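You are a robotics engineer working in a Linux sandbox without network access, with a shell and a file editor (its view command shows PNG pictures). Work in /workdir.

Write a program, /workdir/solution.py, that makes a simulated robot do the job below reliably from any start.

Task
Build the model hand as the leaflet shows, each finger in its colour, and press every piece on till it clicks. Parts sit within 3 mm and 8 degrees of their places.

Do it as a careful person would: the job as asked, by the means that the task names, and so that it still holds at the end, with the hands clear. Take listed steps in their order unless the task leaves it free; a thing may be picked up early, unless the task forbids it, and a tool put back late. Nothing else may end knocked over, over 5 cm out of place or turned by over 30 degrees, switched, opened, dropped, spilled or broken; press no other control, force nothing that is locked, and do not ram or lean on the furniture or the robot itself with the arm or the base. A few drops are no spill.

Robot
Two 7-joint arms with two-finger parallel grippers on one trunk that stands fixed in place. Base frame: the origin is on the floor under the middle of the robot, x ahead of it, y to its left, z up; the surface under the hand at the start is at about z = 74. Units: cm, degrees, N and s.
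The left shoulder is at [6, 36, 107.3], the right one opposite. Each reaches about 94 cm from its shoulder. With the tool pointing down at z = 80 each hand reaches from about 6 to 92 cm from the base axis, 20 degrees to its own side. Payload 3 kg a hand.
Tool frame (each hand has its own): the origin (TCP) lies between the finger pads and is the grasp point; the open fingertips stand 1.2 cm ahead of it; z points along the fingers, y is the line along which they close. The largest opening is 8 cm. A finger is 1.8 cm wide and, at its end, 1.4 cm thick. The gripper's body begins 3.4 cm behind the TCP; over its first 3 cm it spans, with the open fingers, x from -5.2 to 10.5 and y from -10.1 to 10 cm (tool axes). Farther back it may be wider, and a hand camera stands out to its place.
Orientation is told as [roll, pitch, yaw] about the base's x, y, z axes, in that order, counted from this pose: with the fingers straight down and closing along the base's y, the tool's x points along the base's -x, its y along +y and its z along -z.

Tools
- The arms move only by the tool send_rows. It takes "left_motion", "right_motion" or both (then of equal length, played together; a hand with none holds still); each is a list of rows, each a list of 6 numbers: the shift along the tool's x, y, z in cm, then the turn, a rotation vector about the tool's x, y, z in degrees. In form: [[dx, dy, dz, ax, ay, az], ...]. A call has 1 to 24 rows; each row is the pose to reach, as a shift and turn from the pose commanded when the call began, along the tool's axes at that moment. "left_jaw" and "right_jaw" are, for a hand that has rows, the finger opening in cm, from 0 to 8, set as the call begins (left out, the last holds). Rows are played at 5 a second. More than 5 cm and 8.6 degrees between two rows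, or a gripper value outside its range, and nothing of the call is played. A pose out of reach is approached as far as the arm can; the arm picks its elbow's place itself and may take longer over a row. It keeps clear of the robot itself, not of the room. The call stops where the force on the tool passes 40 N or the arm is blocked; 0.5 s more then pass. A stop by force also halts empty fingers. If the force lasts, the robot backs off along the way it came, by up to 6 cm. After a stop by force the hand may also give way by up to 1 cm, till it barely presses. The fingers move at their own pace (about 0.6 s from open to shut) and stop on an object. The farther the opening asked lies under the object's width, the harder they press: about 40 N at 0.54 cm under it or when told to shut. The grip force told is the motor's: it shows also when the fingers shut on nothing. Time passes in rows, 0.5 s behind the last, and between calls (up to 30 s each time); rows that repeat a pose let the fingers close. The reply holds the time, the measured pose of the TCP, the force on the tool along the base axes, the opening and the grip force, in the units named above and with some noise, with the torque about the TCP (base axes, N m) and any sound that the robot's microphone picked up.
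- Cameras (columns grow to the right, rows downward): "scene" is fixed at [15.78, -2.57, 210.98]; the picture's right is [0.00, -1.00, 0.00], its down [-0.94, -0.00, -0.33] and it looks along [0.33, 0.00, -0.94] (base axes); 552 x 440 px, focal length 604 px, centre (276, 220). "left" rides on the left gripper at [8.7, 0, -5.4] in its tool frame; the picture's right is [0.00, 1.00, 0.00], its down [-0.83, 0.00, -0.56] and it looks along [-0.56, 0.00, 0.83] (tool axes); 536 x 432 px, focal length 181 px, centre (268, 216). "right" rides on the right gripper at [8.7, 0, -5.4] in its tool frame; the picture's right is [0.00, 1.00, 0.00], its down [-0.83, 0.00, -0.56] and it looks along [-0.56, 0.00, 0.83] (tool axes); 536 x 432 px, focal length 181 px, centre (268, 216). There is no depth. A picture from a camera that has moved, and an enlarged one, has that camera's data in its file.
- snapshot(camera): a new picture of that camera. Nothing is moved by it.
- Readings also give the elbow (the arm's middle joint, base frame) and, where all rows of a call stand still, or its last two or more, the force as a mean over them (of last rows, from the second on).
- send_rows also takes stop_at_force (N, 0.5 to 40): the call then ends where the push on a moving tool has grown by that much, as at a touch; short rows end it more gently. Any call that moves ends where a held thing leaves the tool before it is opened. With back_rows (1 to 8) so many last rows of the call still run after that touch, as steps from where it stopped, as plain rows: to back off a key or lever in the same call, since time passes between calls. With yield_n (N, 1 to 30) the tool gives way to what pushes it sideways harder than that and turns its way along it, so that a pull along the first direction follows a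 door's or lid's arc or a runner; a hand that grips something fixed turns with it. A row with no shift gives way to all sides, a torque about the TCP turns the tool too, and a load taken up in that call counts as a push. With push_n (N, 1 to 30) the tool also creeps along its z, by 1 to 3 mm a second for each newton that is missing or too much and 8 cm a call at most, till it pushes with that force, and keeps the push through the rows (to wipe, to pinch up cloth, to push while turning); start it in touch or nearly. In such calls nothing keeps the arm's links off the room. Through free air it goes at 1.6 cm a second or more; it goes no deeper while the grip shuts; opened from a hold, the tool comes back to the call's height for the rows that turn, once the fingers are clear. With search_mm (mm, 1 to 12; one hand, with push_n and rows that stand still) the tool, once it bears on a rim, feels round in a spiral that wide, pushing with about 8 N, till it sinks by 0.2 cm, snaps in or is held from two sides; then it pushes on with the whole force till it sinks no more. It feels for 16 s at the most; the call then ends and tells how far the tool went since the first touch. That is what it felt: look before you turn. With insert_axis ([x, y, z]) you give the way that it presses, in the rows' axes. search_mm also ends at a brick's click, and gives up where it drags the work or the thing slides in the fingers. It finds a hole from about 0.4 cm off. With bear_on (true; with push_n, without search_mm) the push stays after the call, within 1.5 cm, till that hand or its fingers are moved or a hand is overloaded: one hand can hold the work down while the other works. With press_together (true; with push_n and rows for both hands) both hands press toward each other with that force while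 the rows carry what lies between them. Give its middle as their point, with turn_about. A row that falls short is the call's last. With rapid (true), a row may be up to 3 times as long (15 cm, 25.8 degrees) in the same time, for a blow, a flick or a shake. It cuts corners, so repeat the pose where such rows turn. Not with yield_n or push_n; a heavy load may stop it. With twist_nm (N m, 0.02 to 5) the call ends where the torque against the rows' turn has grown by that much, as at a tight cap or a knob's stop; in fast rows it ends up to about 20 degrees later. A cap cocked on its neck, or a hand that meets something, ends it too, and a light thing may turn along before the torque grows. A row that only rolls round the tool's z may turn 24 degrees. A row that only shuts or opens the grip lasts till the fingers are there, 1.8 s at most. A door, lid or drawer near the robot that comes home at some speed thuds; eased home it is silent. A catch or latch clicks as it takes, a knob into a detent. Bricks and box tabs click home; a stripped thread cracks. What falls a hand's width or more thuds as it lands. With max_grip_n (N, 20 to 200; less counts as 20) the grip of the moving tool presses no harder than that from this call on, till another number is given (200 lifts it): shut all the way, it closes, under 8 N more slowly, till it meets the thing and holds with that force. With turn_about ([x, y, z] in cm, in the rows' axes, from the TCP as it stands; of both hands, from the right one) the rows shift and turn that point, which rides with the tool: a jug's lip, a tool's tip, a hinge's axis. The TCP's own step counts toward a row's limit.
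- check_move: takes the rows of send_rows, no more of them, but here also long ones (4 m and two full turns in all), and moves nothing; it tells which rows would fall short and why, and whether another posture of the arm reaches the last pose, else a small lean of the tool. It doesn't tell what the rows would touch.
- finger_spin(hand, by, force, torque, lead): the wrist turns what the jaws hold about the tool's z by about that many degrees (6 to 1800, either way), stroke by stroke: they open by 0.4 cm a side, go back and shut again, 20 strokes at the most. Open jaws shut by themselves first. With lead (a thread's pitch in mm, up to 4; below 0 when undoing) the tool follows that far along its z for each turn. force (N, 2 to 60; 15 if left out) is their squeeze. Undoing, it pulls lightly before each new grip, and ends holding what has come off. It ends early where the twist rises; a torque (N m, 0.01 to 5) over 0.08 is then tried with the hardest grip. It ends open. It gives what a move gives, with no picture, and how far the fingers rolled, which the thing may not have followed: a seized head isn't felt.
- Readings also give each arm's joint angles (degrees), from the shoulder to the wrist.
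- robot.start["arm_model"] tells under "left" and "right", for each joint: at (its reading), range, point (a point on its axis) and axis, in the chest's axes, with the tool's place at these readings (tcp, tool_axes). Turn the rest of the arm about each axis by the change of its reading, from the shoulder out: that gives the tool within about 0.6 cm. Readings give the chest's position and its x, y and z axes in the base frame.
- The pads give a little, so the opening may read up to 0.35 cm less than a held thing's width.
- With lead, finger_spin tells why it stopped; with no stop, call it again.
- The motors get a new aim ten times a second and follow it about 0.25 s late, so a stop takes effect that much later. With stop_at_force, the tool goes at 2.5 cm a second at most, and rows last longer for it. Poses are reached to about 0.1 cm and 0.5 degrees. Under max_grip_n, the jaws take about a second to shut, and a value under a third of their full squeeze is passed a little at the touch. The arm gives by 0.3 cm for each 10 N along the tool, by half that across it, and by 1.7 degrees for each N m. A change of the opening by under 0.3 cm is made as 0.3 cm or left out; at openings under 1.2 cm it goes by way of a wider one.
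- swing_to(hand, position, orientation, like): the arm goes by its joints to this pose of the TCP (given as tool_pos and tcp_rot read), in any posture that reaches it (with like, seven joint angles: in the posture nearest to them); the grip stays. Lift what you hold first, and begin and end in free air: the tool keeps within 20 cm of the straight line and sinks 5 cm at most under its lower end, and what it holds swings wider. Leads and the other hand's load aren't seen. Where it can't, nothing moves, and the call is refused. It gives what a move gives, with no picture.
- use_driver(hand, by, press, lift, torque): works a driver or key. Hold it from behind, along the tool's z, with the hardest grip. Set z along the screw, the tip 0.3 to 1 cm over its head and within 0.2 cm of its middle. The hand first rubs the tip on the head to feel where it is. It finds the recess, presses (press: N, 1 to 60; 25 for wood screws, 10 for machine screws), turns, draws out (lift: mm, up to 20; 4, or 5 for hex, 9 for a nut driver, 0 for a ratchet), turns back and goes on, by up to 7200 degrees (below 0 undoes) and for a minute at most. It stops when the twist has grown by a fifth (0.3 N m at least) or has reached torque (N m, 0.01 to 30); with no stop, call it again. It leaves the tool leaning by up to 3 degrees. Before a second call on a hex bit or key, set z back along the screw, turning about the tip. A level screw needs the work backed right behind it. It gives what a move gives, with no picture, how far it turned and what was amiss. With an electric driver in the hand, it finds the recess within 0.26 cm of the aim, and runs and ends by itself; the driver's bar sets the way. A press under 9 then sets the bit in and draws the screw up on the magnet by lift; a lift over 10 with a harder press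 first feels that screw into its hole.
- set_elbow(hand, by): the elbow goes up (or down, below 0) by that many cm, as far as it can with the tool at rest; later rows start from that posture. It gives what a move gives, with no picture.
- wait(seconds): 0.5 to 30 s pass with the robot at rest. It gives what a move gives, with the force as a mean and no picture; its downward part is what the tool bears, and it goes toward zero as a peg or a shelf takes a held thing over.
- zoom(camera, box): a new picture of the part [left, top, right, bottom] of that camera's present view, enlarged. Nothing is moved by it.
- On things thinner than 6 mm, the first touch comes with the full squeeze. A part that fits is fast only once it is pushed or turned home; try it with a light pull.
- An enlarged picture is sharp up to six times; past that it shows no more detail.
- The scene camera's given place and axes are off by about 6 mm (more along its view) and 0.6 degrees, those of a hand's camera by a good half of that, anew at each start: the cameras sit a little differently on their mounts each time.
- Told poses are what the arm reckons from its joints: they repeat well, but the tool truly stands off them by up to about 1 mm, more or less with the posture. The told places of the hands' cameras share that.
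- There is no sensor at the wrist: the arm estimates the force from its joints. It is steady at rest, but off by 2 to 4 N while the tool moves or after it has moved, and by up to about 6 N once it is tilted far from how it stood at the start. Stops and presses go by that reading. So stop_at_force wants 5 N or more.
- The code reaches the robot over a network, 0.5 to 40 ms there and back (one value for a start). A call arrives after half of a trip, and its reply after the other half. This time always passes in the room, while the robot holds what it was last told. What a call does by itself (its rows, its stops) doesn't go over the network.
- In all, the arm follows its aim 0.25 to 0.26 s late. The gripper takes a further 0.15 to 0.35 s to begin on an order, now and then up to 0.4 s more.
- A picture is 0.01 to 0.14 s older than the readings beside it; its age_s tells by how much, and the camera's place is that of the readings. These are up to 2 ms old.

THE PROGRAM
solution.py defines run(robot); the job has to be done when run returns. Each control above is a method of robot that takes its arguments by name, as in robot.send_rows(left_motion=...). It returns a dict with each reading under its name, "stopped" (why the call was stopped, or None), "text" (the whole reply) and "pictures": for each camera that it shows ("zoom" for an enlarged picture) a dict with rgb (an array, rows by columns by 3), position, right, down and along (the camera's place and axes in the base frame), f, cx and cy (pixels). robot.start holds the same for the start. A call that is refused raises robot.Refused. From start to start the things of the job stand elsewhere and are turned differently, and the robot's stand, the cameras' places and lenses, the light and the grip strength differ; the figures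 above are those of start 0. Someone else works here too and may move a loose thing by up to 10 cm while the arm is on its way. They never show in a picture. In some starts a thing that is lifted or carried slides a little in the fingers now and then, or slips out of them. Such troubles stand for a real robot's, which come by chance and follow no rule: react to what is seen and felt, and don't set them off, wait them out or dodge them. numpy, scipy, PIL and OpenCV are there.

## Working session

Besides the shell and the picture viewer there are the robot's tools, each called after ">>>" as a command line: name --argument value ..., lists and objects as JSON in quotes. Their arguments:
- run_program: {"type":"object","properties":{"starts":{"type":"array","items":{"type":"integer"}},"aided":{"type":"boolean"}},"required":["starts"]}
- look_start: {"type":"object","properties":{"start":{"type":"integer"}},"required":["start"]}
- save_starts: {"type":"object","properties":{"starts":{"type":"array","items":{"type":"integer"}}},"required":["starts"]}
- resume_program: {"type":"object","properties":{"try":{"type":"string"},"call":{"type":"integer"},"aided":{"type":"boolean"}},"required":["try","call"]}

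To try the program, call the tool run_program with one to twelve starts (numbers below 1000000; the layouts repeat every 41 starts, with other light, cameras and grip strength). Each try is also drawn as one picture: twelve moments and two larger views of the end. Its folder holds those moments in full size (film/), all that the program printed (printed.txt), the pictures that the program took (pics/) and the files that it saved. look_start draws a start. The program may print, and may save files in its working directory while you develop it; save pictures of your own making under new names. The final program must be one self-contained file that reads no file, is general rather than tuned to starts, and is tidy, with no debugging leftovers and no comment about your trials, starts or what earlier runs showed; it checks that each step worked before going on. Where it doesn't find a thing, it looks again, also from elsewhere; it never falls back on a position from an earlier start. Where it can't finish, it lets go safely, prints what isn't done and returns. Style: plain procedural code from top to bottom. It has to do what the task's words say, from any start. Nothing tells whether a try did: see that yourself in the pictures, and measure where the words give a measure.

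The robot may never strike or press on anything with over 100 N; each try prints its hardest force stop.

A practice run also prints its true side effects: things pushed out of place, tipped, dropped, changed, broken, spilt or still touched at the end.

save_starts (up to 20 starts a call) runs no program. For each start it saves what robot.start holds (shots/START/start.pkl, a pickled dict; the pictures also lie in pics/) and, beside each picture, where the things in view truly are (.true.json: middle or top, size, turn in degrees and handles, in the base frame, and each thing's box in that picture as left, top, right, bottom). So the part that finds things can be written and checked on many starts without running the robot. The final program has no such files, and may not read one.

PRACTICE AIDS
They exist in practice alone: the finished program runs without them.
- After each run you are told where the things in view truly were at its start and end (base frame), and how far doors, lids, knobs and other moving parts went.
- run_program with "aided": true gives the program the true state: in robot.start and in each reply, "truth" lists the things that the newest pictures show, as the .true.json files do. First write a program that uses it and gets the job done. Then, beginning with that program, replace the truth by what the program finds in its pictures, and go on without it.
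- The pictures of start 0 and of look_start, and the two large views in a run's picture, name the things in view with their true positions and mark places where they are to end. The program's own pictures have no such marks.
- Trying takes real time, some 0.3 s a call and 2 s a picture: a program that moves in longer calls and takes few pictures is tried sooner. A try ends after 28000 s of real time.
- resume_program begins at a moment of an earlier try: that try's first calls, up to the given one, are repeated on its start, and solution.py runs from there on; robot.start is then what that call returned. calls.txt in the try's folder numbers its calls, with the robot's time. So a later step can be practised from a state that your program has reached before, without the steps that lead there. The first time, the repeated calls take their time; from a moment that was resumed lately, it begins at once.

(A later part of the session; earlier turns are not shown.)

```bash
cd /workdir; cat dev/p4*.py
```

```text
# ---------------------------------------------------------------- reach and room

# The arm: from each joint's frame to the next, the joints' ranges, and the part of these that plans keep to.
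LINKS = [shift(), turn(x=-90), shift(y=-31.6) @ turn(x=90), shift(8.25) @ turn(x=90),
         shift(-8.25, 38.4) @ turn(x=-90), turn(x=90) @ turn(z=180), shift(8.8) @ turn(x=90) @ turn(z=180)]
RANGES = np.array([(-164, 164), (-99, 99), (-164, 164), (6, 174), (-164, 164), (-33, 179), (-209, 119)])
EASY = np.array([(-60, 90), (-93, 93), (-70, 70), (12, 168), (-135, 135), (-10, 173), (-197, 107)])
# Postures, all but the last joint, with the tool upright over the arm's own side of the table: low and high.
HOMES = [(5, 10, 0, 135, 0, 35), (5, -10, 0, 130, 0, 60)]
NEVER = (np.inf, None)
REGRIP = 200


def spare_of(joints, ranges):
    return np.minimum(joints - ranges[:, 0], ranges[:, 1] - joints).min(-1)


def strain_of(joints):
    """How awkward a posture is: twisted, stretched, folded, with the elbow far out, or near the end of a joint's range."""
    elbow_out = -31.6 * np.sin(np.radians(joints[..., :2])).prod(-1)
    return (abs(joints - (15, 0, 0, 0, 0, 0, 0)) @ (0.2, 0, 0.4, 0, 0.1, 0, 0) + 3 * np.maximum(0, elbow_out - 6)
            + 4 * np.maximum(0, abs(joints[..., 3] - 102) - 47) + 4 * np.maximum(0, 16 - spare_of(joints, EASY)))


def forward(arm, joints):
    """The tool's pose at these joint angles, and each joint's place and axis."""
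    T, points, axes = shift(*arm['shoulder']), [], []
    for link, angle, sign in zip(LINKS, joints, -np.array([arm['side'], -1, arm['side'], 1, arm['side'], 1, arm['side']])):
        T = T @ link @ turn(z=sign * angle)
        points.append(T[:3, 3])
        axes.append(sign * T[:3, 2])
    return T @ shift(z=20.7), np.array(points), np.array(axes)


def track(arm, joints, poses):
    """The postures that rows through these poses lead to, as the arm moves its joints the least; they end where it can't follow."""
    postures, least = [], min(3, spare_of(joints, RANGES) - 0.5)
    for goal in poses:
        for share in (0.3, 0.5, 1, 1):
            T, points, axes = forward(arm, joints)
            J = np.c_[np.cross(axes, T[:3, 3] - points) / 100, axes]
            error = np.r_[np.degrees(goal - T)[:3, 3] / 100, turn_of(goal @ np.linalg.inv(T))]
            joints = joints + share * J @ np.linalg.solve(J.T @ J + 1e-5 * np.eye(6), error)
        if spare_of(joints, RANGES) < least or np.linalg.norm(error) > 0.5:
            break
        postures.append(joints)
    return postures


def posture(arm, T):
    """The arm's easiest posture for this tool pose: (strain, joint angles)."""
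    mirror = -arm['side']
    q7 = mirror * np.radians(np.arange(*EASY[6], 3))[:, None]
    z6 = T[:3, 2]
    x6 = np.cos(q7) * T[:3, 0] - np.sin(q7) * T[:3, 1]
    y6 = np.sin(q7) * T[:3, 0] + np.cos(q7) * T[:3, 1]
    span = T[:3, 3] - 20.7 * z6 + 8.8 * x6 - arm['shoulder']
    found = []
    with np.errstate(invalid='ignore'):
        q4 = np.radians(26.76) + np.arccos(((span ** 2).sum(1, keepdims=True) - 32.66 ** 2 - 39.276 ** 2) / (2 * 32.66 * 39.276))
        across = 8.25 * np.cos(q4) - 31.6 * np.sin(q4) - 8.25
        along = 8.25 * np.sin(q4) + 31.6 * np.cos(q4) + 38.4
        a, b = span @ z6[:, None], -(span * x6).sum(1, keepdims=True)
        for branch in (1, -1):
            q6 = (np.arctan2(b, a) + branch * np.arccos(along / np.hypot(a, b)) + np.pi / 2) % (2 * np.pi) - np.pi / 2
            z4 = np.cos(q6) * z6 - np.sin(q6) * x6
            x4 = (span - along * z4) / across
            y4 = np.cross(z4, x4)
            q5 = np.arctan2(-(y6 * x4).sum(1), (y6 * y4).sum(1))
            z3, x3 = np.cos(q4) * z4 - np.sin(q4) * x4, np.sin(q4) * z4 + np.cos(q4) * x4
            for lean in (1, -1):
                q1, q3 = np.arctan2(lean * z3[:, 1], lean * z3[:, 0]), np.arctan2(lean * y4[:, 2], -lean * x3[:, 2])
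                found.append(np.c_[mirror * q1, lean * np.arccos(z3[:, 2]), mirror * q3, q4, mirror * q5, q6, mirror * q7])
        found = np.degrees(np.vstack(found))
        found = found[spare_of(found, EASY) > 0]
    return (strain_of(found).min(), found[strain_of(found).argmin()]) if len(found) else NEVER


def limbs_at(arm, joints):
    """The middles of balls that cover the elbow, the wrist and the forearm, which bulges to one side of the wrist."""
    T, points, axes = forward(arm, joints)
    forearm = np.linspace(points[3], points[4], 9)
    bulge = forearm[4:] - arm['side'] * np.outer((2.5, 4.5, 6, 7, 7.5), axes[5])
    return np.vstack([forearm, bulge, points[3] + 4 * axes[3], points[3] - 4 * axes[3], apply(T, [(0, 0, -23.5), (0, 0, -19)])])


def surface(parts, step):
    """Points spread over the faces of these convex parts."""
    points = []
    for part in parts:
        for a, b, c in part[ConvexHull(part).simplices]:
            count = int(max(map(np.linalg.norm, (b - a, c - b, a - c))) / step * 1.5) + 1
            i, j = np.tril_indices(count + 1)
            points.append(a + np.outer(i / count, b - a) + np.outer(j / count, c - b))
    points = np.vstack(parts + points)
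    return points[np.unique(np.rint(points / step), axis=0, return_index=True)[1]]


def solids(parts):
    """Each convex part as its corners and the planes of its faces."""
    return [(part, np.unique(ConvexHull(part).equations.round(4), axis=0)) for part in parts]


CLOUDS = {name: surface(parts, 0.25 if name in PIECES else 1.5 if name == 'leaflet' else 0.4) for name, parts in SHAPES.items()}
GRIPPER_CLOUD = surface(GRIPPER_BODY + finger_shape(8), 1.0)
BODY = solids(GRIPPER_BODY)
BALL = 6 * Rotation.create_group('I').apply(unit((1, 2, 3)))


def rest_pose(hand):
    return tool_pose((54, 34 * SIDE[hand], 107), -110 * SIDE[hand])


def camera_at(eye, yaw, slant):
    """The tool pose that has the camera at eye, looking along yaw and by slant off straight down."""
    return tool_pose(eye, yaw, slant - 34.2) @ shift(*-MOUNT[:3, 3])


def gripper_cloud(T, name=None, grip=None):
    """Points on a gripper at this pose and on what it holds."""
    return np.vstack([apply(T, GRIPPER_CLOUD)] + ([apply(T @ grip, CLOUDS[name])] if name else []))


def obstacles(job, hand, without=()):
    """Points on the things that this hand must keep off, and on the other hand at rest."""
    cloud = np.vstack([apply(T, CLOUDS[name]) for name, T in job['things'].items() if name not in without]
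                      + [gripper_cloud(rest_pose(OTHER[hand]))])
    return cloud[cloud[:, 2] > TABLE + 0.1]


def clearance(cloud, T, bodies, enough=3.0):
    """The least distance from the points to these solids at the pose T."""
    corners = apply(T, np.vstack([part for part, _ in bodies]))
    near = cloud[cloud[:, 2] > corners[:, 2].min() - enough]
    near = near[((near > corners.min(0) - enough) & (near < corners.max(0) + enough)).all(1)]
    local = (near - T[:3, 3]) @ T[:3, :3]
    for part, faces in bodies:
        close = local[((local > part.min(0) - enough) & (local < part.max(0) + enough)).all(1)]
        enough = (close @ faces[:, :3].T + faces[:, 3]).max(1).min(initial=enough)
    return enough


def limb_room(job, hand, joints, cloud):
    """The room round the arm in this posture, less what its rough shape may be off by; it keeps out of the other's resting place."""
    limbs = limbs_at(job[hand], joints)
    high = cloud[cloud[:, 2] > limbs[:, 2].min() - 11][::5]
    return min(cdist(high, limbs).min(initial=np.inf), limbs[:, 2].min() - TABLE, job['edges']['left'] - limbs[:, 1].max() - 1,
               cdist(job[OTHER[hand]]['resting'], limbs).min() - 6) - 7.5


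def body_room(job, T, cloud):
    """The room round the gripper's body."""
    corners = apply(T, np.vstack(GRIPPER_BODY))
    return min(clearance(cloud, T, BODY) - 0.4, corners[:, 2].min() - TABLE - 0.4, job['edges']['left'] - corners[:, 1].max() - 2)


def effort(job, hand, T, cloud, fingers, beat=np.inf):
    """The arm's strain at this tool pose plus a charge for little room; inf where it can't be done or can't beat that."""
    strain, joints = posture(job[hand], T)
    if strain >= beat or posture(job[hand], raised(T, 5))[1] is None:
        return np.inf
    tips = lowest(T, [part for part, _ in fingers])
    room = min(clearance(cloud[cloud[:, 2] > tips - 0.08], T, fingers, 1.0), body_room(job, T, cloud), limb_room(job, hand, joints, cloud))
    return strain + 150 * max(0, 1 - room / 0.8) ** 2 + 300 * (room < 0.05) if room > -0.15 else np.inf


# ---------------------------------------------------------------- choosing grips

# Charges for a grip on a piece: by its angle off square, the tool's pitch, and how far it is off the best spot.
SKEWS = {0: 0, 15: 38, 30: 75, 45: 450, 60: 400, 75: 110, 90: 80}
PITCHES = {-45: 0, -35: 4, -24: 8, 0: 18, 20: 26, -52: 400, -40: 400, -30: 400, -12: 400}
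ASIDES = {0: 0, -0.5: 35, 0.5: 35, -1: 400, 1: 400}


def seatable(name, grip, leeway=0.0):
    """Whether a part held in this pose (in the tool frame) can be pressed home; leeway (cm) widens the limits."""
    tcp = np.linalg.inv(grip)[:3, 3]
    lean = np.degrees(np.arccos(np.clip(-grip[2, 2], -1, 1))) - 50 * leeway
    if name == 'palm':
        return abs(grip[1, 1]) > 0.98 and lean < 32 and abs(tcp[0]) < 1.8 + 3 * leeway and tcp[2] > 4.5
    return (abs(grip[1, 2]) < 0.1 and lean < 72 and 0.9 - leeway < tcp[2] < PIECES[name][1] + 0.3 + leeway
            and np.hypot(*tcp[:2]) < 1.25 + leeway)


def plan_watch(job, hand, name, T):
    """The pose from which this hand's camera looks along the closing line of the other, seating a part at the pose T: (effort, pose)."""
    point = apply(places(job['site'])[name], (0, 0, 2.3))
    eye = point + 27 * T[:3, 1] * np.sign(T[1, 1]) * SIDE[hand] + 4 * T[:3, 2] * (1, 1, 0) + (0, 0, 4 if name in PIECES else 16)
    poses = {off: camera_at(eye, heading(point - eye) + off, 62) for off in range(-36, 37, 12)}
    return min(((1.5 * abs(off) + posture(job[hand], pose)[0], pose) for off, pose in poses.items()), key=lambda plan: plan[0])


def plan_seat(job, hand, name, grip, like=None):
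    """The easiest tool pose, if possible like a given one, that has the held part in its place: (effort, pose)."""
    if not seatable(name, grip, 0.2):
        return NEVER
    model = places(job['site'])
    earlier = dict(itertools.takewhile(lambda part: part[0] != name, model.items()))
    cloud = obstacles(with_things(job, earlier), hand, [name, 'model'])
    cloud = cloud[cloud[:, 2] > TABLE + 2.5]
    width = 2.4 if name == 'palm' else 1.85 * PIECES[name][0]
    fingers = solids(finger_shape(width + 1.3, 0.65))
    best = NEVER
    spin = heading((np.linalg.inv(grip))[:3, 1]) - 90
    for yaw in [spin] if name == 'palm' else sorted(range(-180, 180, 6), key=lambda yaw: abs(wrap(2 * yaw))):
        T = model[name] @ turn(z=yaw - spin) @ np.linalg.inv(grip)
        charge = abs(wrap(2 * (yaw - spin * (name == 'palm')))) / 4 if like is None else 4 * apart(T, like)[1]
        cost = charge + effort(job, hand, T, cloud, fingers, best[0] - charge)
        if cost < best[0]:
            best = min(best, (cost + max(0, plan_watch(job, OTHER[hand], name, T)[0] - 40), T), key=lambda plan: plan[0])
    return best


def from_above(point, yaw, pitch):
    """Tool poses with the pads' middle over this point and the fingertips just above the table or a board; each with the depth of its bite."""
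    T = tool_pose(point, yaw, pitch) @ shift(z=-0.3)
    T = raised(T, TABLE + 0.15 - lowest(T, finger_shape(0)))
    return [(raised(T, level), point[2] - TABLE - level) for level in (0, 0.9, 1.8, 3.2) if 0.55 < point[2] - TABLE - level < 2.1]


def piece_grips(name, pose, most):
    """Ways to take a piece: across it, askew or by its ends; each as (charge, tool pose), with charges up to the most."""
    _, length, peg_radius = PIECES[name]
    standing = pose[2, 2] > 0.9
    for way, pitch, aside in itertools.product(range(0, 360, 15), PITCHES, ASIDES):
        askew, yaw = 0 if standing else abs(wrap(2 * way)) // 2, heading(pose[:3, 2]) + way
        charge = SKEWS[askew] + PITCHES[pitch] + ASIDES[aside]
        if charge < most and (askew < 45 or abs(aside) < 1):
            centre = np.clip(length - PEG, 1.4, 2.2) if askew == 0 else (length + PEG * bool(peg_radius) * (askew > 45)) / 2
            for T, bite in from_above(apply(pose, (0, 0, centre)) + apply(turn(z=yaw), (aside, 0, 0)), yaw, pitch):
                yield charge + 80 * max(0, 0.75 - bite), T
                if charge + 400 < most:
                    yield charge + 400, raised(T, bite - 0.55)


def palm_grips(pose):
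    """Ways to take the palm: by its faces if it stands, by the thumb if it lies."""
    if pose[2, 2] > 0.7:
        for (x, z), yaw, pitch in itertools.product([(0, 6.7), (-1.5, 6.7), (1.5, 6.7), (0, 7.2), (-3.6, 6.7), (3.6, 6.2)], (0, 180), range(-60, 61, 15)):
            for askew in (0, -15, 15, -30, 30) if abs(x) > 3 else (0,):
                yield 10 * abs(x) + abs(pitch) / 2 + 30 * abs(z - 6.7) + 5 * abs(askew), pose @ tool_pose((x, 0, z), yaw + askew, pitch)
    else:
        along = heading(pose[:3, :3] @ (np.cos(np.radians(25)), 0, -np.sin(np.radians(25))))
        for yaw in (along, along + 180):
            for pitch, out in itertools.product((0, 20, -20, -35, -45), (0, 0.35)):
                for T, bite in from_above(apply(pose, (-7.25 - out, 0, 3.4)), yaw, pitch):
                    yield abs(pitch) / 2 + 60 * out + 100 * max(0, 1.1 - bite), T


def stand_grips(pose):
    for yaw in (0, 180):
        for pitch in (0, -15, 15, -30):
            yield abs(pitch), pose @ tool_pose((0, 0, 5.2), yaw, pitch)


def plan_grip(job, name, hands, most=400):
    """The best way to take a part, among those charged less than the most: (effort, {hand, tool, opening, width}).
    A grip from which it can't be seated is charged for the second one that it takes."""
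    pose = job['things'][name]
    own = apply(pose, CLOUDS[name])
    ways = stand_grips(pose) if name == 'stand' else palm_grips(pose) if name == 'palm' else piece_grips(name, pose, most)
    ways = [(charge, name == 'stand' or seatable(name, np.linalg.inv(T) @ pose), T) for charge, T in ways]
    ways = sorted(((charge + REGRIP * (not direct), direct, T) for charge, direct, T in ways), key=lambda way: way[0])
    best = NEVER
    for hand in sorted((hand for hand in hands if SIDE[hand] * pose[1, 3] > -18), key=lambda hand: -SIDE[hand] * pose[1, 3]):
        others = obstacles(job, hand, [name])
        for charge, direct, T in ways:
            if charge >= min(most, best[0] - 10):
                break
            charge += 150 * sum(hand == tried['hand'] and np.all(np.less(apart(T, tried['tool']), (1.2, 20))) for tried in job['failed'])
            local = apply(np.linalg.inv(T), own)
            between = (abs(local[:, 0]) < 1.2) & (abs(local[:, 1]) < 3) & (local[:, 2] < 1.3)
            width = np.ptp(local[between, 1])
            centre = local[between, 1].min() + width / 2
            T = T @ shift(y=centre)
            beside = own[abs(local[:, 1] - centre) > width / 2 + 0.4]
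            for spare in (0.7, 0.35) if clearance(own, T, BODY) > 0.4 else ():
                fingers = solids(finger_shape(width + 2 * spare, spare))
                cost = charge + 120 * (0.7 - spare) + effort(job, hand, T, others, fingers, best[0] - charge)
                if cost < best[0] and clearance(beside, T, fingers) > 0.08:
                    if direct and name != 'stand':
                        cost += np.interp(plan_seat(job, hand, name, np.linalg.inv(T) @ pose)[0], (40, 90, 140), (0, 50, REGRIP + 20))
                    if cost < best[0]:
                        best = cost, {'hand': hand, 'tool': T, 'opening': width + 2 * spare, 'width': width}
    return best


def with_things(job, things):
    """The job as it would be with these things at these poses."""
    return dict(job, things={**job['things'], **things})


def plan_site(job, hand, grip):
    """Where to build: near the robot, the thumb toward it, as far from the other things as can be. Gives (effort, pose)."""
    cloud = obstacles(job, hand, ['stand'])
    fixed = obstacles(job, hand, ['stand', *PIECES])
    base, fingers = solids(STAND_BASE), solids(finger_shape(5))
    loose = np.array([middle(name, T)[:2] for name, T in job['things'].items() if name in PIECES or name == 'palm'])
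    best = NEVER
    for x, y in np.mgrid[39:53, -10:11:2].reshape(2, -1).T:
        site = shift(x, y, TABLE)
        beyond = np.linalg.norm(np.maximum(abs(loose - (x, y)) - (7, 5), 0), axis=1)
        cost = 3 * abs(x - 48) + 2 * abs(y) + (np.maximum(0, 10 - beyond) ** 2).sum() + 200 * (clearance(cloud, site, base) < 1)
        if cost < best[0] and x - 9 > job['edges']['near'] and clearance(fixed, site, base) > 1:
            best = min(best, (cost + effort(job, hand, site @ np.linalg.inv(grip), fixed, fingers), site), key=lambda plan: plan[0])
    return best


def plan_aside(job, hand):
    """The tool pose that lays the held part on a free spot from which it is easily taken again: (effort, pose)."""
    name, grip = job[hand]['load'], job[hand]['grip']
    up = grip[:3, 2]
    if name == 'palm' and abs(grip[1, 1]) < 0.7:
        up = -np.sign(grip[2, 1]) * grip[:3, 1]
    elif name in PIECES and up[2] > -0.85:
        up = apply(turn(y=-np.clip(np.degrees(np.arctan(up[2] / (up[0] + 1e-9))), -20, 45)), (0, 0, -1))
    level = turning(up, (0, 0, 1))
    level = turn(z=-heading((level @ grip)[:3, 2 if name in PIECES else 0])) @ level
    level = shift(*-middle(name, level @ grip)[:2]) @ level
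    level = raised(level, TABLE - min(lowest(level @ grip, SHAPES[name]), lowest(level, finger_shape(0)) - 0.1))
    future = with_things(job, {'model': job['site']})
    cloud, fingers = obstacles(future, hand), solids(finger_shape(job[hand]['gap'] + 1.4))
    spots = np.mgrid[job['edges']['near'] + 9:72:3, 2:42:3].reshape(2, -1).T * (1, SIDE[hand])
    room = cKDTree(cloud[cloud[:, 2] < TABLE + 25, :2]).query(spots)[0] - (3 if name in PIECES else 7)
    cramped = np.maximum(0, 45 - np.linalg.norm(spots - job[hand]['shoulder'][:2], axis=1))
    charges = 10 * np.maximum(0, 6 - room) + 4 * cramped + np.linalg.norm(spots - (56, 20 * SIDE[hand]), axis=1)
    best = NEVER
    for k in [k for k in np.argsort(charges) if room[k] > 0.5][:12]:
        inward = heading(job[hand]['shoulder'][:2] - spots[k])
        for extra in (0, 35, -35, 70, -70):
            T = shift(*spots[k]) @ turn(z=inward + extra) @ level
            cost = charges[k] + effort(job, hand, T, cloud, fingers, best[0] - charges[k])
            if cost + 10 < best[0]:
                again = plan_grip(with_things(future, {name: T @ grip}), name, [hand], REGRIP)[0]
                best = min(best, (cost + min(again, 500), T), key=lambda plan: plan[0])
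        if best[0] < charges[k] + 80:
            break
    return best


def plan_drag(job, hand):
    """Tool poses, a row apart, in which the shut fingertips slide the lying palm round the other things to where it can be gripped."""
    pose, shoulder = job['things']['palm'], job[hand]['shoulder']
    rest_of = {name: T for name, T in job['things'].items() if name != 'palm'}
    blocked = ndimage.binary_dilation((height_map(rest_of) > TABLE + 0.2) | ~open_table(job['edges'], rest_of['leaflet']), iterations=4)
    centre, thumb = apply(pose, [PALM_MIDDLE + (0.7, 1.2 * np.sign(pose[2, 1]), 0), (-7, 0, 3)])
    offsets = np.dstack([*np.mgrid[-22:23, -22:23], np.zeros((45, 45))])
    reach, thumb_reach = (np.linalg.norm((offsets + point - shoulder)[..., :2], axis=2) for point in (centre, thumb))
    toll = 1 + 200 * heights_at(blocked, offsets[:, :, None] + apply(pose, CLOUDS['palm'][::8])).mean(2) + 99 * (reach > max(82, reach[22, 22] + 0.5))
    costs = np.where(offsets.any(2), np.inf, 0)
    for _ in range(22):
        costs = np.minimum(costs, ndimage.minimum_filter(costs, 3) + toll)
    charges = np.where((offsets % 3).any(2) | (costs < 3), np.inf, costs + 4 * np.maximum(0, thumb_reach - 72))
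    goals = [np.unravel_index(k, charges.shape) for k in np.argsort(charges, None)[:8]]
    cell = min(goals, key=lambda cell: charges[cell] + min(600, plan_grip(with_things(job, {'palm': shift(*offsets[cell]) @ pose}), 'palm', [hand])[0]) / 4)
    path = [offsets[cell]]
    while costs[cell]:
        near = np.abs(offsets - path[0]).max(2) == 1
        cell = np.unravel_index(np.argmin(np.where(near, costs + np.linalg.norm(offsets, axis=2) / 100, np.inf)), costs.shape)
        path.insert(0, offsets[cell])
    cloud, fingers, best = obstacles(job, hand, ['palm']), solids(finger_shape(0)), NEVER
    for inward, extra, pitch in itertools.product((0, 1.5, 2.7), (0, -20, 20), (-15, -30, -45, -55)):
        T = tool_pose(centre + inward * unit((shoulder - centre) * (1, 1, 0)), heading(shoulder - centre) + extra, pitch) @ shift(0.9, 0, -1.2)
        cost = 15 * inward + max(effort(job, hand, shift(*offset) @ T, cloud, fingers, best[0]) for offset in path[::3] + path[-1:])
        best = min(best, (cost, [shift(*offset) @ T for offset in path]), key=lambda plan: plan[0])
    return best[1]


def plan_handover(job, giver):
    """Tool poses in the air for the giver and the taker of the palm, the easiest first."""
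    taker, grip = OTHER[giver], job[giver]['grip']
    clouds = {hand: obstacles(job, hand) for hand in SIDE}
    clouds = {hand: cloud[cloud[:, 2] < TABLE + 35] for hand, cloud in clouds.items()}
    flat = turn(x=-90 * np.sign(grip[2, 1])) @ shift(*-PALM_MIDDLE)
    fingers, found = solids(finger_shape(6)), []
    takes = [tool_pose((x, 0, 6.9), yaw, pitch) for x, lean in ((0.5, 20), (1.5, 28)) for yaw, pitch in ((180, lean), (0, -lean))]
    takes = [T for T in takes if clearance(gripper_cloud(np.linalg.inv(grip)), T, BODY + fingers) > 0.8][:2]
    for x, y, lean, yaw in itertools.product((50, 60), (-10, 0, 10), (0, 25, 50), range(0, 360, 15)):
        pose = shift(x, y, 101) @ turn(x=-SIDE[giver] * lean) @ turn(z=yaw) @ flat
        give = pose @ np.linalg.inv(grip)
        give_strain, give_joints = posture(job[giver], give)
        for take in (pose @ T for T in takes if give_strain < 100):
            strain, joints = posture(job[taker], take)
            strain = max(strain, posture(job[taker], take @ shift(z=-7))[0])
            if strain < 100 and cdist(limbs_at(job[taker], joints), limbs_at(job[giver], give_joints)).min() > 20:
                found.append((give_strain + strain, give, take))
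    return [(give, take) for _, give, take in sorted(found, key=lambda plan: plan[0])[:40]
            if effort(job, giver, give, clouds[giver], fingers) < 100
            and effort(job, taker, take, np.vstack([clouds[taker], gripper_cloud(give)]), fingers) < 150]
```

```bash
cd /workdir; cat dev/p5*.py dev/p6*.py
```

```text
# ---------------------------------------------------------------- moving

class Trouble(Exception):
    """A step didn't go as it should."""


def note(job, reply):
    """Keeps the readings of a reply."""
    for hand in SIDE:
        arm = job[hand]
        attitude = Rotation.from_euler('xyz', reply[hand + '_tcp_rot'], degrees=True).as_rotvec(degrees=True)
        arm['tool'] = shift(*(arm['bias'] + reply[hand + '_tool_pos'])) @ turn(*attitude) @ DOWN
        arm['joints'], arm['gap'] = np.array(reply[hand + '_joint angles']), reply[hand + '_finger_gap']
    return reply


def rows_to(start, poses):
    """These poses as rows from the pose start; the turn keeps growing past half a circle."""
    rows = [np.zeros(6)]
    for step in np.linalg.inv(start) @ poses:
        near = turn_of(step)
        far = near - 360 * unit(near + 1e-9)
        rows.append(np.r_[step[:3, 3], min(near, far, key=lambda way: np.linalg.norm(way - rows[-1][3:]))])
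    return np.array(rows[1:]).tolist()


def lean_and_yaw(T):
    """A tool's attitude as a yaw of the upright tool followed by a lean (a level rotation vector)."""
    lean = turn_of(turning((0, 0, -1), T[:3, 2]))
    return lean, heading((turn(*-lean) @ T)[:3, 1]) - 90


def between(a, b, about=0.0):
    """Row by row from a to b: straight, leaning evenly, and rolling the way round that is nearest to about."""
    (lean_a, yaw_a), (lean_b, yaw_b) = lean_and_yaw(a), lean_and_yaw(b)
    roll = about + wrap(yaw_b - yaw_a - about)
    count = int(max(apart(a, b)[0] / 4, (np.linalg.norm(lean_b - lean_a) + abs(roll)) / 7.5)) + 1
    return [shift(*(a[:3, 3] + s * (b[:3, 3] - a[:3, 3]))) @ turn(*(lean_a + s * (lean_b - lean_a))) @ turn(z=yaw_a + s * roll) @ DOWN
            for s in np.arange(1, count + 1) / count]


def send(job, hand, poses, **options):
    """One call of rows through these poses; notices a load that has gone."""
    arm = job[hand]
    reply = note(job, job['robot'].send_rows(**{hand + '_motion': rows_to(arm['tool'], poses)}, **options))
    log('send', hand, len(poses), options, arm['tool'][:3, 3], 'off', np.array(apart(arm['tool'], poses[-1])), arm['gap'], np.array(arm['joints']).round().astype(int), extra(reply))  # dbg
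    if arm['load'] and arm['gap'] < 0.5:
        arm['load'] = None
        raise Trouble('it slipped out of the fingers')
    return reply


def follow(job, hand, poses):
    """Takes the tool through these poses, which are a row apart."""
    for k in range(0, len(poses), 23):
        stretch = poses[k:k + 23]
        reply = send(job, hand, stretch + stretch[-1:])
        distance, angle = apart(job[hand]['tool'], stretch[-1])
        if reply['stopped'] or distance > 1.5 or angle > 3:
            raise Trouble(f"the {hand} hand didn't get there: {reply['stopped'] or 'out of reach'}")


def move(job, hand, goal):
    follow(job, hand, between(job[hand]['tool'], goal))


def settle(job, hand, goal):
    """Takes out what a move has left between the tool and its goal."""
    for _ in range(2):
        distance, angle = apart(job[hand]['tool'], goal)
        if distance > 0.07 or angle > 0.4:
            move(job, hand, goal)


def feel(job, hand, goal, force):
    """Moves slowly toward the goal till something pushes back; gives how far the tool stayed short."""
    send(job, hand, between(job[hand]['tool'], goal), stop_at_force=force)
    return apart(job[hand]['tool'], goal)[0]


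def jaws(job, hand, opening):
    if abs(job[hand]['gap'] - opening) > 0.15:
        send(job, hand, [job[hand]['tool']], **{hand + '_jaw': float(np.clip(opening, 0, 8))})


def rooms_along(job, hand, postures):
    """The room that the arm, the fingers and their load have in each of these postures."""
    arm, other = job[hand], job[OTHER[hand]]
    other_limbs = limbs_at(other, other['joints'])
    cloud = np.vstack([obstacles(job, hand), gripper_cloud(other['tool'], other['load'], other['grip']), *(other_limbs[:, None] + BALL)])
    parts = finger_shape(arm['gap']) + (placed(arm['grip'], SHAPES[arm['load']]) if arm['load'] else [])
    bodies, tools = solids(parts), [forward(arm, joints)[0] for joints in postures]
    return np.array([min(clearance(cloud, T, bodies), lowest(T, parts) - TABLE, body_room(job, T, cloud), limb_room(job, hand, joints, cloud),
                         cdist(limbs_at(arm, joints), other_limbs).min() - 12.5) for T, joints in zip(tools, postures)])


def route(job, hand, goal, above, slack):
    """Legs of rows to so far above the goal: up, across as low as there is room, and down.
    None if the arm can't go that way, or would arrive with more than this slack of strain over the least."""
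    arm, end, cloud = job[hand], raised(goal, above), obstacles(job, hand)
    start, most = arm['tool'], posture(arm, goal)[0] + slack
    short = wrap(lean_and_yaw(goal)[1] - lean_and_yaw(start)[1])
    for roll in (short, short - np.copysign(360, short)):
        ways = [(0, None)]
        for height in np.arange(min(start[2, 3], end[2, 3]), 125, 2.5):
            a, b = (raised(T, max(0, height - T[2, 3])) for T in (start, end))
            up, across, down = between(start, a), between(a, b, roll), between(b, end)
            postures = track(arm, arm['joints'], up + across + down + [goal])
            if (len(postures) > len(up + across + down) and strain_of(postures[-1]) < most
                    and all(limb_room(job, hand, joints, cloud) > -0.6 for joints in postures[len(up + across):])):
                room = rooms_along(job, hand, postures[len(up) - 1:len(up + across)]).min()
                ways.append((min(2, round(room, 1)), (up, across, down)))
            if ways[-1][0] == 2:
                break
        room, legs = max(ways, key=lambda way: way[0])
        log('route', hand, 'roll', round(roll), 'room', room, 'z', legs and round(legs[1][0][2, 3]), len(ways), postures and postures[-1].round().astype(int) if room < 2 else 'ok')  # dbg
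        if legs:
            legs = [leg for leg, origin in zip(legs, [start, legs[0][-1], legs[1][-1]]) if len(leg) > 1 or max(apart(origin, leg[0])) > 0.01]
            path = [T for leg in legs for T in leg] + [goal]
            marks = path[::-(len(path) // 24 + 1)][::-1]
            text = job['robot'].check_move(**{hand + '_motion': rows_to(start, marks)})['text']
            if 'every row is in reach' in text:
                return legs
            log('check_move', text)  # dbg
    return None


def way_home(job, hand, T, joints, home):
    """From the tool pose T in this posture to a home posture, by rows as far as is good and then by the joints:
    (room, the poses from T on, the postures at which the joints take over and end)."""
    arm, home = job[hand], np.r_[home, np.clip(joints[6], *EASY[6])]
    best = -np.inf, None, None
    for rise in (6, 14, 22, 18, 10, 26):
        up = between(T, raised(T, rise))
        poses = [T] + up + between(up[-1], forward(arm, home)[0])
        postures = [joints] + track(arm, joints, poses[1:])
        rooms = rooms_along(job, hand, postures)
        rooms[:len(up)] += np.maximum(0, 2 - rooms[0])
        for k in range(len(postures) - 1, -1, -2):
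            room = min(1.5, rooms[:k + 1].min())
            if room > best[0]:
                room = min(room, rooms_along(job, hand, np.linspace(postures[k], home, 12)[1:]).min())
                best = max(best, (room, poses[:k + 1], [postures[k], home]), key=lambda way: way[0])
        if best[0] == 1.5:
            break
    return best


def swing(job, hand, goal, above):
    """Goes by way of a home posture into the posture that suits the goal. Gives the leg of rows that remains, or None if there is no room."""
    arm, descent = job[hand], between(goal, raised(goal, above))
    joints = posture(arm, goal)[1]
    arrival = [] if joints is None else track(arm, joints, descent)
    best = -0.3, None, None
    for home in HOMES:
        if len(arrival) == len(descent) and best[0] < 1.5:
            leaving, coming = way_home(job, hand, arm['tool'], arm['joints'], home), way_home(job, hand, descent[-1], arrival[-1], home)
            best = max(best, (min(leaving[0], coming[0]), leaving, coming), key=lambda way: way[0])
    _, leaving, coming = best
    log('swing' if leaving else 'no swing', hand, best[0], leaving and (len(leaving[1]), len(coming[1]), [q.round().astype(int) for q in leaving[2] + coming[2][::-1]]))  # dbg
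    if leaving is None:
        return None
    follow(job, hand, leaving[1])
    for joints in leaving[2][1:] + coming[2][::-1]:
        T = forward(arm, joints)[0]
        attitude = Rotation.from_matrix((T @ DOWN)[:3, :3]).as_euler('xyz', degrees=True)
        note(job, job['robot'].swing_to(hand=hand, position=T[:3, 3].tolist(), orientation=attitude.tolist(), like=joints.tolist()))
        log('swung', joints.round().astype(int), arm['joints'].round().astype(int), np.array(apart(T, arm['tool'])))  # dbg
    return [coming[1][::-1]]


def travel(job, hand, goal, above=0.0):
    """Takes the tool clear of everything to so far above the goal; where rows won't do, the arm changes its posture on the way."""
    for slack in (80 if job[hand]['load'] else 50, np.inf):
        legs = route(job, hand, goal, above, slack)
        if legs is None:
            legs = swing(job, hand, goal, above)
        if legs is not None:
            for leg in legs:
                follow(job, hand, leg)
            return
    raise Trouble(f'no way there for the {hand} hand')


def draw_in(job, hand):
    """Brings a hand that is far out toward its shoulder, as low over the table as there is room."""
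    arm = job[hand]
    span = (arm['shoulder'] - arm['tool'][:3, 3]) * (1, 1, 0)
    beyond = np.linalg.norm(span) - 64
    for height in (0, 3, 6) if beyond > 4 else ():
        start = raised(arm['tool'], height)
        up, across = between(arm['tool'], start), between(start, shift(*(beyond * unit(span))) @ start)
        postures = track(arm, arm['joints'], up + across)[len(up):]
        count = np.argmin([strain_of(joints) - 4 * k for k, joints in enumerate(postures)] or [0]) + 1
        if postures and rooms_along(job, hand, postures[:count]).min() > 0.8:
            follow(job, hand, up + across[:count])
            return


def rest(job, hand):
    """Takes a hand out of the way."""
    if apart(job[hand]['tool'], rest_pose(hand))[0] > 2:
        travel(job, hand, rest_pose(hand))


# ---------------------------------------------------------------- looking

# For one survey after another, the camera's stations: x, distance from the middle, and slant toward the robot.
STATIONS = [((57, 21, 9), (77, 22, 0)), ((58, 30, 20), (72, 29, 0)), ((56, 12, 15), (80, 16, 0))]


def enlarged(job, hand, column, row, half):
    """A picture of the part of this hand's view that lies half a width round a pixel."""
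    rows, columns = job[hand]['first']['rgb'].shape[:2]
    half = np.clip(half, 45, columns / 2) * np.array([1, rows / columns])
    centre = np.clip((column, row), half, (columns, rows) - half)
    box = np.rint(np.r_[centre - half, centre + half]).astype(int).tolist()
    return job['robot'].zoom(camera=hand, box=box)['pictures']['zoom']


def look(job, hand, point, half, hiding=()):
    """A view of what lies within half (cm) of a point."""
    arm, lens = job[hand], job[hand]['first']
    x, y, z = apply(np.linalg.inv(arm['tool'] @ arm['camera']['mount']), point)
    picture = enlarged(job, hand, *(lens['f'] * np.array([x, y, half]) / z + (lens['cx'], lens['cy'], 0)))
    return make_view(picture, arm['gap'], arm['camera'], hiding)


def calibrate(arm, pictures):
    """Finds from plain pictures, the first of them mostly of the table, the camera's mount and the table's colour in it."""
    views = [make_view(picture, 8, {'mount': MOUNT, 'table': np.zeros(2, np.float32)}) for picture in pictures + [arm['first']]]
    mounts = [np.linalg.inv(MOUNT) @ mount for mount in map(true_mount, views) if mount is not None] or [np.eye(4)]
    offset = np.median([np.r_[mount[:3, 3], turn_of(mount)] for mount in mounts], 0)
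    log('mount', np.array([np.r_[mount[:3, 3], turn_of(mount)] for mount in mounts]).tolist())  # dbg
    arm['camera'] = {'mount': MOUNT @ shift(*offset[:3]) @ turn(*offset[3:]),
                     'table': np.median(views[0]['chroma'][140:250, 130:400].reshape(-1, 2), 0)}


def note_stand(job, stand):
    """Notes where the stand is, with all that is on it."""
    job['site'] = job['things']['stand'] = stand
    job['things'].update({name: places(stand)[name] for name in job['built']})


def tall_parts(job):
    """The stump and what is on it."""
    things = job['things']
    return placed(things['stand'], STUMP) + [part for name in job['built'] for part in placed(things[name], SHAPES[name])]


def model_looks(job):
    """The parts of the model so far, in the stand's frame, by their colour."""
    shapes = {'wood': STAND_BASE, 'grey': list(STUMP[:1] if 'palm' in job['built'] else STUMP)}
    for name, T in places(np.eye(4)).items():
        if name in job['built']:
            shapes.setdefault('grey' if name == 'palm' else name[0], []).extend(placed(T, SHAPES[name]))
    return shapes


def floor_map(job, without=None):
    """The heights on which a part can lie; very high where none can."""
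    under = {name: T for name, T in job['things'].items() if name not in [*PIECES, *job['built'], without]}
    return np.where(open_table(job['edges'], under['leaflet']), height_map(under), TABLE + 30)


def survey(job):
    """Looks over the whole table with both cameras, each time from other stations, and notes where everything is."""
    stations = STATIONS[job['surveys'] % len(STATIONS)]
    job['surveys'] += 1
    wide, views = {}, []
    for hand, side in SIDE.items():
        arm, plain, tiles = job[hand], [], []
        rest(job, OTHER[hand])
        for x, y, slant in stations:
            travel(job, hand, camera_at((x, side * y, 112), 180, slant))
            jaws(job, hand, 8)
            plain.append(job['robot'].snapshot(camera=hand)['pictures'][hand])
            tiles += [enlarged(job, hand, arm['first']['cx'] + side * inward, arm['first']['cy'] - 24, 107) for inward in (55, -41)]
        if 'camera' not in arm:
            calibrate(arm, plain)
        wide[hand] = [make_view(picture, 8, arm['camera']) for picture in plain]
        views += wide[hand] + [make_view(picture, 8, arm['camera']) for picture in tiles]
    keep('survey', views)  # dbg
    if job['surveys'] == 1:
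        job['edges'] = {'near': 40 - min(19, table_edge(wide['right'][0], (40, -22, TABLE), (-1, 0, 0))),
                        'left': 44 + table_edge(wide['left'][0], (52, 44, TABLE), (0, 1, 0)),
                        'right': -44 - table_edge(wide['right'][0], (52, -44, TABLE), (0, -1, 0))}
    find_all(job, views, [wide[hand][1] for hand in SIDE])
    log('surveyed', job['edges'], show(job))  # dbg
    surveyed(job)  # dbg


def find_all(job, views, far_views):
    """Notes the poses of the leaflet, the wooden things and the loose parts, as far as these views show them."""
    before, things = job['things'], {'leaflet': find_leaflet(far_views)}
    table = open_table(job['edges'], things['leaflet'])
    hide(views, placed(things['leaflet'], SHAPES['leaflet']))
    things.update(find_wooden(views, table))
    if 'stand' not in things:
        raise Trouble("the stand doesn't show")
    if not job['built']:
        things['stand'] = right_way_round(things['stand'], views)
    elif things['stand'][:3, 0] @ before['stand'][:3, 0] < 0:
        things['stand'] = things['stand'] @ turn(z=180)
    job['things'] = things
    note_stand(job, things['stand'])
    if 'palm' not in things:
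        palm = find_palm(views, table & ~footprint(placed(things['stand'], STUMP), 0.5), floor_map(job))
        if palm is not None:
            things['palm'] = palm
    hide(views, tall_parts(job))
    things.update(find_pieces(views, [name for name in PIECES if name not in things], floor_map(job)))
    job['things'] = {**before, **things}


def overlook(job, hand, point):
    """A tool pose over a point from which the camera shows it."""
    span = (point - job[hand]['shoulder']) * (1, 1, 0)
    return tool_pose(point - unit(span) * max(0, np.linalg.norm(span) - 76), heading(span) + 180, -34)


def viewpoint(job, hand, options, most):
    """The first of these tool poses in which the arm has room and no more than this strain, or else the one that comes nearest to that."""
    arm, best = job[hand], NEVER
    for pose in options:
        strain, joints = posture(arm, pose)
        if best[0] > 0 and joints is not None and strain - most < best[0]:
            room = rooms_along(job, hand, [joints] + track(arm, joints, [pose @ shift(y=y) for y in (-2, 2)])).min()
            if room > -0.5:
                best = min(best, (max(0, strain - most) + 100 * max(0, 1 - room), pose), key=lambda plan: plan[0])
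    if best[1] is None:
        raise Trouble('there is no place to look from')
    return best[1]


def close_views(job, hand, T, point, half):
    """Two enlarged views of a point, from different places over the tool pose T."""
    arm, views = job[hand], []
    rest(job, OTHER[hand])
    back = np.r_[unit((arm['shoulder'] - T[:3, 3])[:2]), 0]
    for height, aside in ((half + 3, 4), (half, -1)):
        options = [shift(*(pull * back)) @ raised(base, height + more) @ shift(y=aside * way) for base in (T, overlook(job, hand, point))
                   for more in (0, 4, 10, 18) for pull in (0, 3) for way in (1, -1)]
        travel(job, hand, viewpoint(job, hand, options, min(posture(arm, T)[0], 100) + 40))
        jaws(job, hand, 8)
        views.append(look(job, hand, point, half))
    return views


def inspect(job, name, hand, T):
    """Measures a part and its neighbours from close by, over the tool pose T."""
    things = job['things']
    old = things[name]
    point = middle(name, old)
    views = close_views(job, hand, T, point, 6 if name in PIECES else 11)
    keep('inspect', views, name, dict(things))  # dbg
    for other in ('long board', 'short board', 'rack'):
        if other in things and np.linalg.norm(apply(things[other], CLOUDS[other]) - point, axis=1).min() < 5:
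            quality, seen = fit(things[other], looks(other), views, [0.3, 0.3, 0.01, 0.01, 0.01, 1], (0.6, 0.4, 0.2, 0.2))
            log('neighbour', other, quality, apart(things[other], seen))  # dbg
            things[other] = seen
    if name in PIECES:
        kin = [other for other in PIECES if other[0] == name[0] and other not in job['built']]
        hide(views, tall_parts(job))
        found = find_pieces(views, kin, floor_map(job), point)
        if name not in found and any(seen[2, 2] > 0.9 for seen in found.values()):
            # From above, a standing middle joint looks like a tip.
            found = find_pieces(views, [name], floor_map(job), point) or found
        quality = float(bool(found))
        if found and name not in found and min(found) in things:
            things[name] = things[min(found)]
        elif name not in found:
            del things[name]
        things.update(found)
    elif name == 'palm':
        upright = shift(*apply(old, (0, 0, 8))[:2], TABLE + 0.3) @ turn(z=heading(old[:3, 0]))
        ways = np.eye(4), turn(z=180), shift(-3.4) @ turn(z=180)
        guesses = [T @ way for T in (old, upright) for way in ways] if old[2, 2] > 0.7 else [old]
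        quality, seen = max((fit(T, looks(name), views, [1, 1, 0.5, 6, 6, 6], (1.0, 0.7, 0.5, 0.3, 0.2, 0.1, 0.1)) for T in guesses), key=lambda found: found[0])
        things[name] = grounded(name, seen, floor_map(job, name), views)
    else:
        quality, seen = fit(old, model_looks(job), views, ON_TABLE, (1.0, 0.7, 0.5, 0.3, 0.2, 0.1, 0.1))
        things[name] = right_way_round(seen, views)
    log('inspected', name, quality, name in things and np.array(apart(old, things[name])), show(job, name))  # dbg
    if quality < 0.35 and name == 'palm':
        del things[name]
    if quality < 0.35 or name not in things:
        raise Trouble('it is not where it was seen')


def measure_grip(job, hand, view, spread):
    """Corrects the pose of the held part in the fingers from a view of it."""
    arm = job[hand]
    shapes = looks(arm['load'])
    colour_scores(view, *shapes)
    local = dict(view, eye=apply(np.linalg.inv(arm['tool']), view['eye']), axes=view['axes'] @ arm['tool'][:3, :3])
    found = [fit(arm['grip'], shapes, [local], spread)]
    if found[0][0] < 0.6:
        shapes = {'any': SHAPES['palm']} if arm['load'] == 'palm' else shapes
        found += [fit(shift(x, 0, z) @ turn(y=angle) @ arm['grip'], shapes, [local], 2 * np.array(spread), (1.0, 0.8, 0.5, 0.3, 0.2, 0.1, 0.1))
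                  for x, z in ((0, 0), (0.6, 0), (-0.6, 0), (0, 0.6), (0, -0.6)) for angle in (0, -20, 20)]
    quality, grip = max([found[0]] + [(quality - 0.1, grip) for quality, grip in found[1:]], key=lambda f: f[0])
    keep('grip', [local], arm['load'], arm['grip'], grip)  # dbg
    log('grip', arm['load'], quality, len(found), (grip - arm['grip'])[:3, 3], turn_of(grip @ np.linalg.inv(arm['grip'])), show({'things': {arm['load']: arm['tool'] @ grip}}))  # dbg
    if quality < 0.3:
        raise Trouble("it doesn't show in the fingers as it should")
    arm['grip'] = grip
```

```bash
cd /workdir; cat tmp/fin.py; echo ------; cat tmp/tl.py; echo -----; cat dev/build.py; echo -----; cat dev/debug.py; echo ----; cat tmp/sum.sh tmp/lg.sh tmp/ed.py
```

```text
exec(open('/workdir/dev/lib.py').read())
for r in sys.argv[1:]:
    fs=sorted(glob.glob(r+'/k*_grip.pkl'),key=lambda f:int(os.path.basename(f)[1:].split('_')[0]))
    _,_,tr=pickle.load(open(fs[-1],'rb'))
    S=shift(*tr['stand']['centre'][:2],TABLE)@turn(z=tr['stand']['yaw']); P=places(S); out=[]
    for n in ['palm',*PIECES]:
        t=tr[n]; c=apply(P[n],(0,0,(PIECES[n][1]+(PEG if PIECES[n][2] else 0))/2) if n in PIECES else (-1.7,0,4.75)); e=np.array(t['centre'])-c
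        if np.linalg.norm(e)<1: out.append('%s %+.0f%+.0f%+.0f/%d'%(short(n),*(10*e),t['tilt']))
    print(r[5:],' '.join(out))
------
exec(open('/workdir/dev/lib.py').read())
for r in sys.argv[1:]:
    fs=sorted(glob.glob(r+'/k*_grip.pkl'),key=lambda f:int(os.path.basename(f)[1:].split('_')[0]))
    print(r)
    for f in fs:
        _,(name,_,_),tr=pickle.load(open(f,'rb'))
        S=shift(*tr['stand']['centre'][:2],TABLE)@turn(z=tr['stand']['yaw']); P=places(S); out=[]
        for n in PIECES:
            if n[0] not in ('orange','green') or n not in tr: continue
            t=tr[n]; c=apply(P[n],(0,0,(PIECES[n][1]+(PEG if PIECES[n][2] else 0))/2)); e=np.array(t['centre'])-c
            if np.linalg.norm(e)<1: out.append('%s %+.0f%+.0f%+.0f/%d@%d'%(short(n),*(10*e),t['tilt'],t['yaw']-90))
        if out: print('  ',os.path.basename(f)[1:4],short(name),':',' '.join(out))
-----
"""build.py final | build.py [LAST=n] [PATIENCE=n] [resume=path/to/cNN.pkl]"""
import glob,sys,re,pickle,zlib,base64
src=''.join(open(f).read() for f in sorted(glob.glob('/workdir/dev/p[0-9]_*.py')))
if sys.argv[1:]==['final']:
    src=''.join(l for l in src.splitlines(True) if not l.rstrip().endswith('# dbg'))
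else:
    opt={'LAST':'16','PATIENCE':'99','RESUME':'None'}
    for a in sys.argv[1:]:
        k,v=a.split('=')
        if k=='resume':
            c=pickle.load(open(v,'rb'))
            for h in ('left','right'): c[0][h]['first']['rgb']=c[0][h]['first']['rgb']*0
            opt['RESUME']=repr(base64.b64encode(zlib.compress(pickle.dumps(c))).decode()); print('resume at call',c[2])
        else: opt[k]=v
    dbg=open('/workdir/dev/debug.py').read().replace('exec(OPTIONS)','\n'.join(f'{k} = {v}' for k,v in opt.items()))
    src=src+'\n\n'+dbg
open('/workdir/solution.py','w').write(src); compile(src,'s','exec'); print(len(src.splitlines()),'lines')
-----
import os, pickle, time, traceback
np.set_printoptions(precision=2, suppress=True, linewidth=250)
DBG = {'calls': 0, 'time': 0.0, 'kept': 0, 'truth': {}, 'troubles': 0, 't0': time.time()}
exec(OPTIONS)

def fmt(a):
    if isinstance(a, (float, np.floating)): return '%.2f' % a
    if isinstance(a, (list, tuple)): return '(' + ' '.join(map(fmt, a)) + ')'
    if isinstance(a, dict): return '{' + ' '.join(f'{k}:{fmt(v)}' for k, v in a.items()) + '}'
    return str(a).replace('\n', ' ')

def log(*a):
    with open('log.txt', 'a') as f: f.write('%d t%.0f r%.0f ' % (DBG['calls'], DBG['time'], time.time() - DBG['t0']) + ' '.join(map(fmt, a)) + '\n')

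def extra(r): return [l for l in r['text'].split('\n') if not l.startswith(('left', 'right', 'time', 'chest'))]

def describe(T):
    yaw = heading(T[:3, 1]) - 90; f = apply(turn(z=yaw), (1, 0, 0))
    return int(round(wrap(yaw))), int(round(np.degrees(np.arctan2(T[:3, 2] @ f, -T[2, 2]))))

def tname(n):
    w = n.split(); return {'wrist': 'stand', 'printed': 'palm'}.get(w[0]) or (w[0], 'knuckle' if w[1] == 'knuckle' else 'tip' if w[2] == 'tip' else 'middle')

def show(job, only=None):
    out = []
    for n, T in job['things'].items():
        if only and n != only: continue
        c = apply(T, (0, 0, (PIECES[n][1] + (PEG if PIECES[n][2] else 0)) / 2) if n in PIECES else (-1.7, 0, 4.75) if n == 'palm' else (0, 0, 3.8))
        t = DBG['truth'].get(n)
        out.append((n if isinstance(n, str) else n[0][0] + n[1][0], c, round(heading(T[:3, 2]) + 90 if n in PIECES else heading(T[:3, 0])), round(np.degrees(np.arccos(min(1, T[2, 2]))))) + (('err', c - t['centre'], t['yaw'], t['tilt']) if t else ()))
    return out

def keep(kind, views, *rest):
    DBG['kept'] += 1
    small = [{k: v[k] for k in ('tool', 'eye', 'axes', 'f', 'centre')} | {'rgb': cv2.imencode('.png', v['rgb'])[1], 'open': cv2.imencode('.png', v['open'].astype(np.uint8))[1],
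             'table': (np.log(cv2.GaussianBlur(v['rgb'].astype(np.float32), (0, 0), 0.8)[9, 9] + 6) @ np.array([[1, 0], [-1, -1], [0, 1]]) - v['chroma'][9, 9]).astype(np.float32)} for v in views]
    pickle.dump((small, rest, dict(DBG['truth'])), open('k%03d_%s.pkl' % (DBG['calls'], kind), 'wb'))

class recorder:
    def __init__(self, robot):
        self.robot, self.start, self.Refused = robot, robot.start, robot.Refused
        if RESUME:
            import base64, zlib
            old = pickle.loads(zlib.decompress(base64.b64decode(RESUME)))[0]
            self.start = dict(robot.start, pictures={h: old[h]['first'] for h in SIDE})
    def __getattr__(self, name):
        def go(**kw):
            try: r = getattr(self.robot, name)(**kw)
            except self.Refused as e: DBG['calls'] += 1; log('REFUSED', name, e); raise
            DBG['calls'] += 1; DBG['time'] = r.get('time', DBG['time'])
            for t in r.get('truth', []):
                try: DBG['truth'][tname(t['name'])] = t
                except Exception: pass
            return r
        return go

def checkpoint(job, steps):
    log('STEP', len(steps)); DBG['left'] = list(steps)
    pickle.dump(({k: v for k, v in job.items() if k != 'robot'}, list(steps), DBG['calls']), open('c%02d.pkl' % (16 - len(steps)), 'wb'))
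    if 16 - len(steps) >= LAST: steps.clear()

def resumed(job):
    if not RESUME: return job
    import base64, zlib
    old, DBG['steps'], DBG['calls'] = pickle.loads(zlib.decompress(base64.b64decode(RESUME)))
    old['robot'] = job['robot']; note(old, job['robot'].start); return old

def steps_left(job, steps):
    DBG['left'] = list(DBG.get('steps', steps)); return DBG.get('steps', steps)

def stop_here(job):
    DBG['troubles'] += 1; log(' < '.join(f'{f.name}:{f.lineno}' for f in traceback.extract_tb(__import__('sys').exc_info()[2])[::-1]))
    pickle.dump(({k: v for k, v in job.items() if k != 'robot'}, list(DBG.get('left', ['stand', 'palm', *PIECES])), DBG['calls']), open('t%03d.pkl' % DBG['calls'], 'wb'))
    if DBG['troubles'] >= PATIENCE: raise SystemExit('stopped at trouble')

def surveyed(job):
    if job['surveys'] == 1:
        pickle.dump(({k: v for k, v in job.items() if k != 'robot'}, ['stand', 'palm', *PIECES], DBG['calls'], dict(DBG['truth'])), open('first.pkl', 'wb'))
        if LAST == 0: raise SystemExit('surveyed')
----
#!/bin/bash
# sum.sh run : what was out of the ordinary
f=/workdir/runs/$1/log.txt
bash /workdir/tmp/lg.sh $1 0 9999 ${2:-170} | awk '/TROUBLE|REFUSED|check_move|no swing| drag /{print;next} $4=="lowered"&&($5!=0||$6!=0){print;next} $4=="pressed"&&/False/{print;next} $4=="sight"&&$5<0.4{print;next} $4=="swing"&&$6<1{print;next} $4=="grip"{q=($5=="palm")?$6:$7; if(q<0.6)print; next} $4=="inspected"{q=($5=="palm"||$5=="stand")?$6:$7; if(q<0.6)print;next} $4=="picked"{if(c>330)print p; next} $4=="plan"{p=$0; c=($5=="palm"||$5=="stand")?$6:$7}'
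tail -1 $f | cut -c1-40
#!/bin/bash
# lg.sh run [from call] [to call] [width] : the log without plain sends and good routes
awk -v a=${2:-0} -v b=${3:-99999} '$1>=a && $1<=b' /workdir/runs/$1/log.txt | grep -v -E ' send [a-z]+ [0-9]+ \{[^p]*\} .*\(\)$' | grep -v 'room 2 z [0-9]* [0-9]* ok' | grep -v -E ' share |stop_at_force.* \(\)$' | sed -E 's/ +/ /g; s/\[ /[/g; s/ ?stopped in row ([0-9]+) \([a-z]+ hand\): the force on the tool changed.*/ touch\1/; s/; the commanded pose.*//' | cut -c1-${4:-250}
def rep(f,a,b):
    f='/workdir/dev/'+[x for x in __import__('os').listdir('/workdir/dev') if x.startswith(f)][0]
    s=open(f).read(); assert s.count(a)==1,(f,s.count(a),a); open(f,'w').write(s.replace(a,b))
def cut(f,a,b,new):
    """replace from the start of a up to the start of b"""
    f='/workdir/dev/'+[x for x in __import__('os').listdir('/workdir/dev') if x.startswith(f)][0]
    s=open(f).read(); i=s.index(a); j=s.index(b,i+1) if b else len(s); open(f,'w').write(s[:i]+new+s[j:])
```

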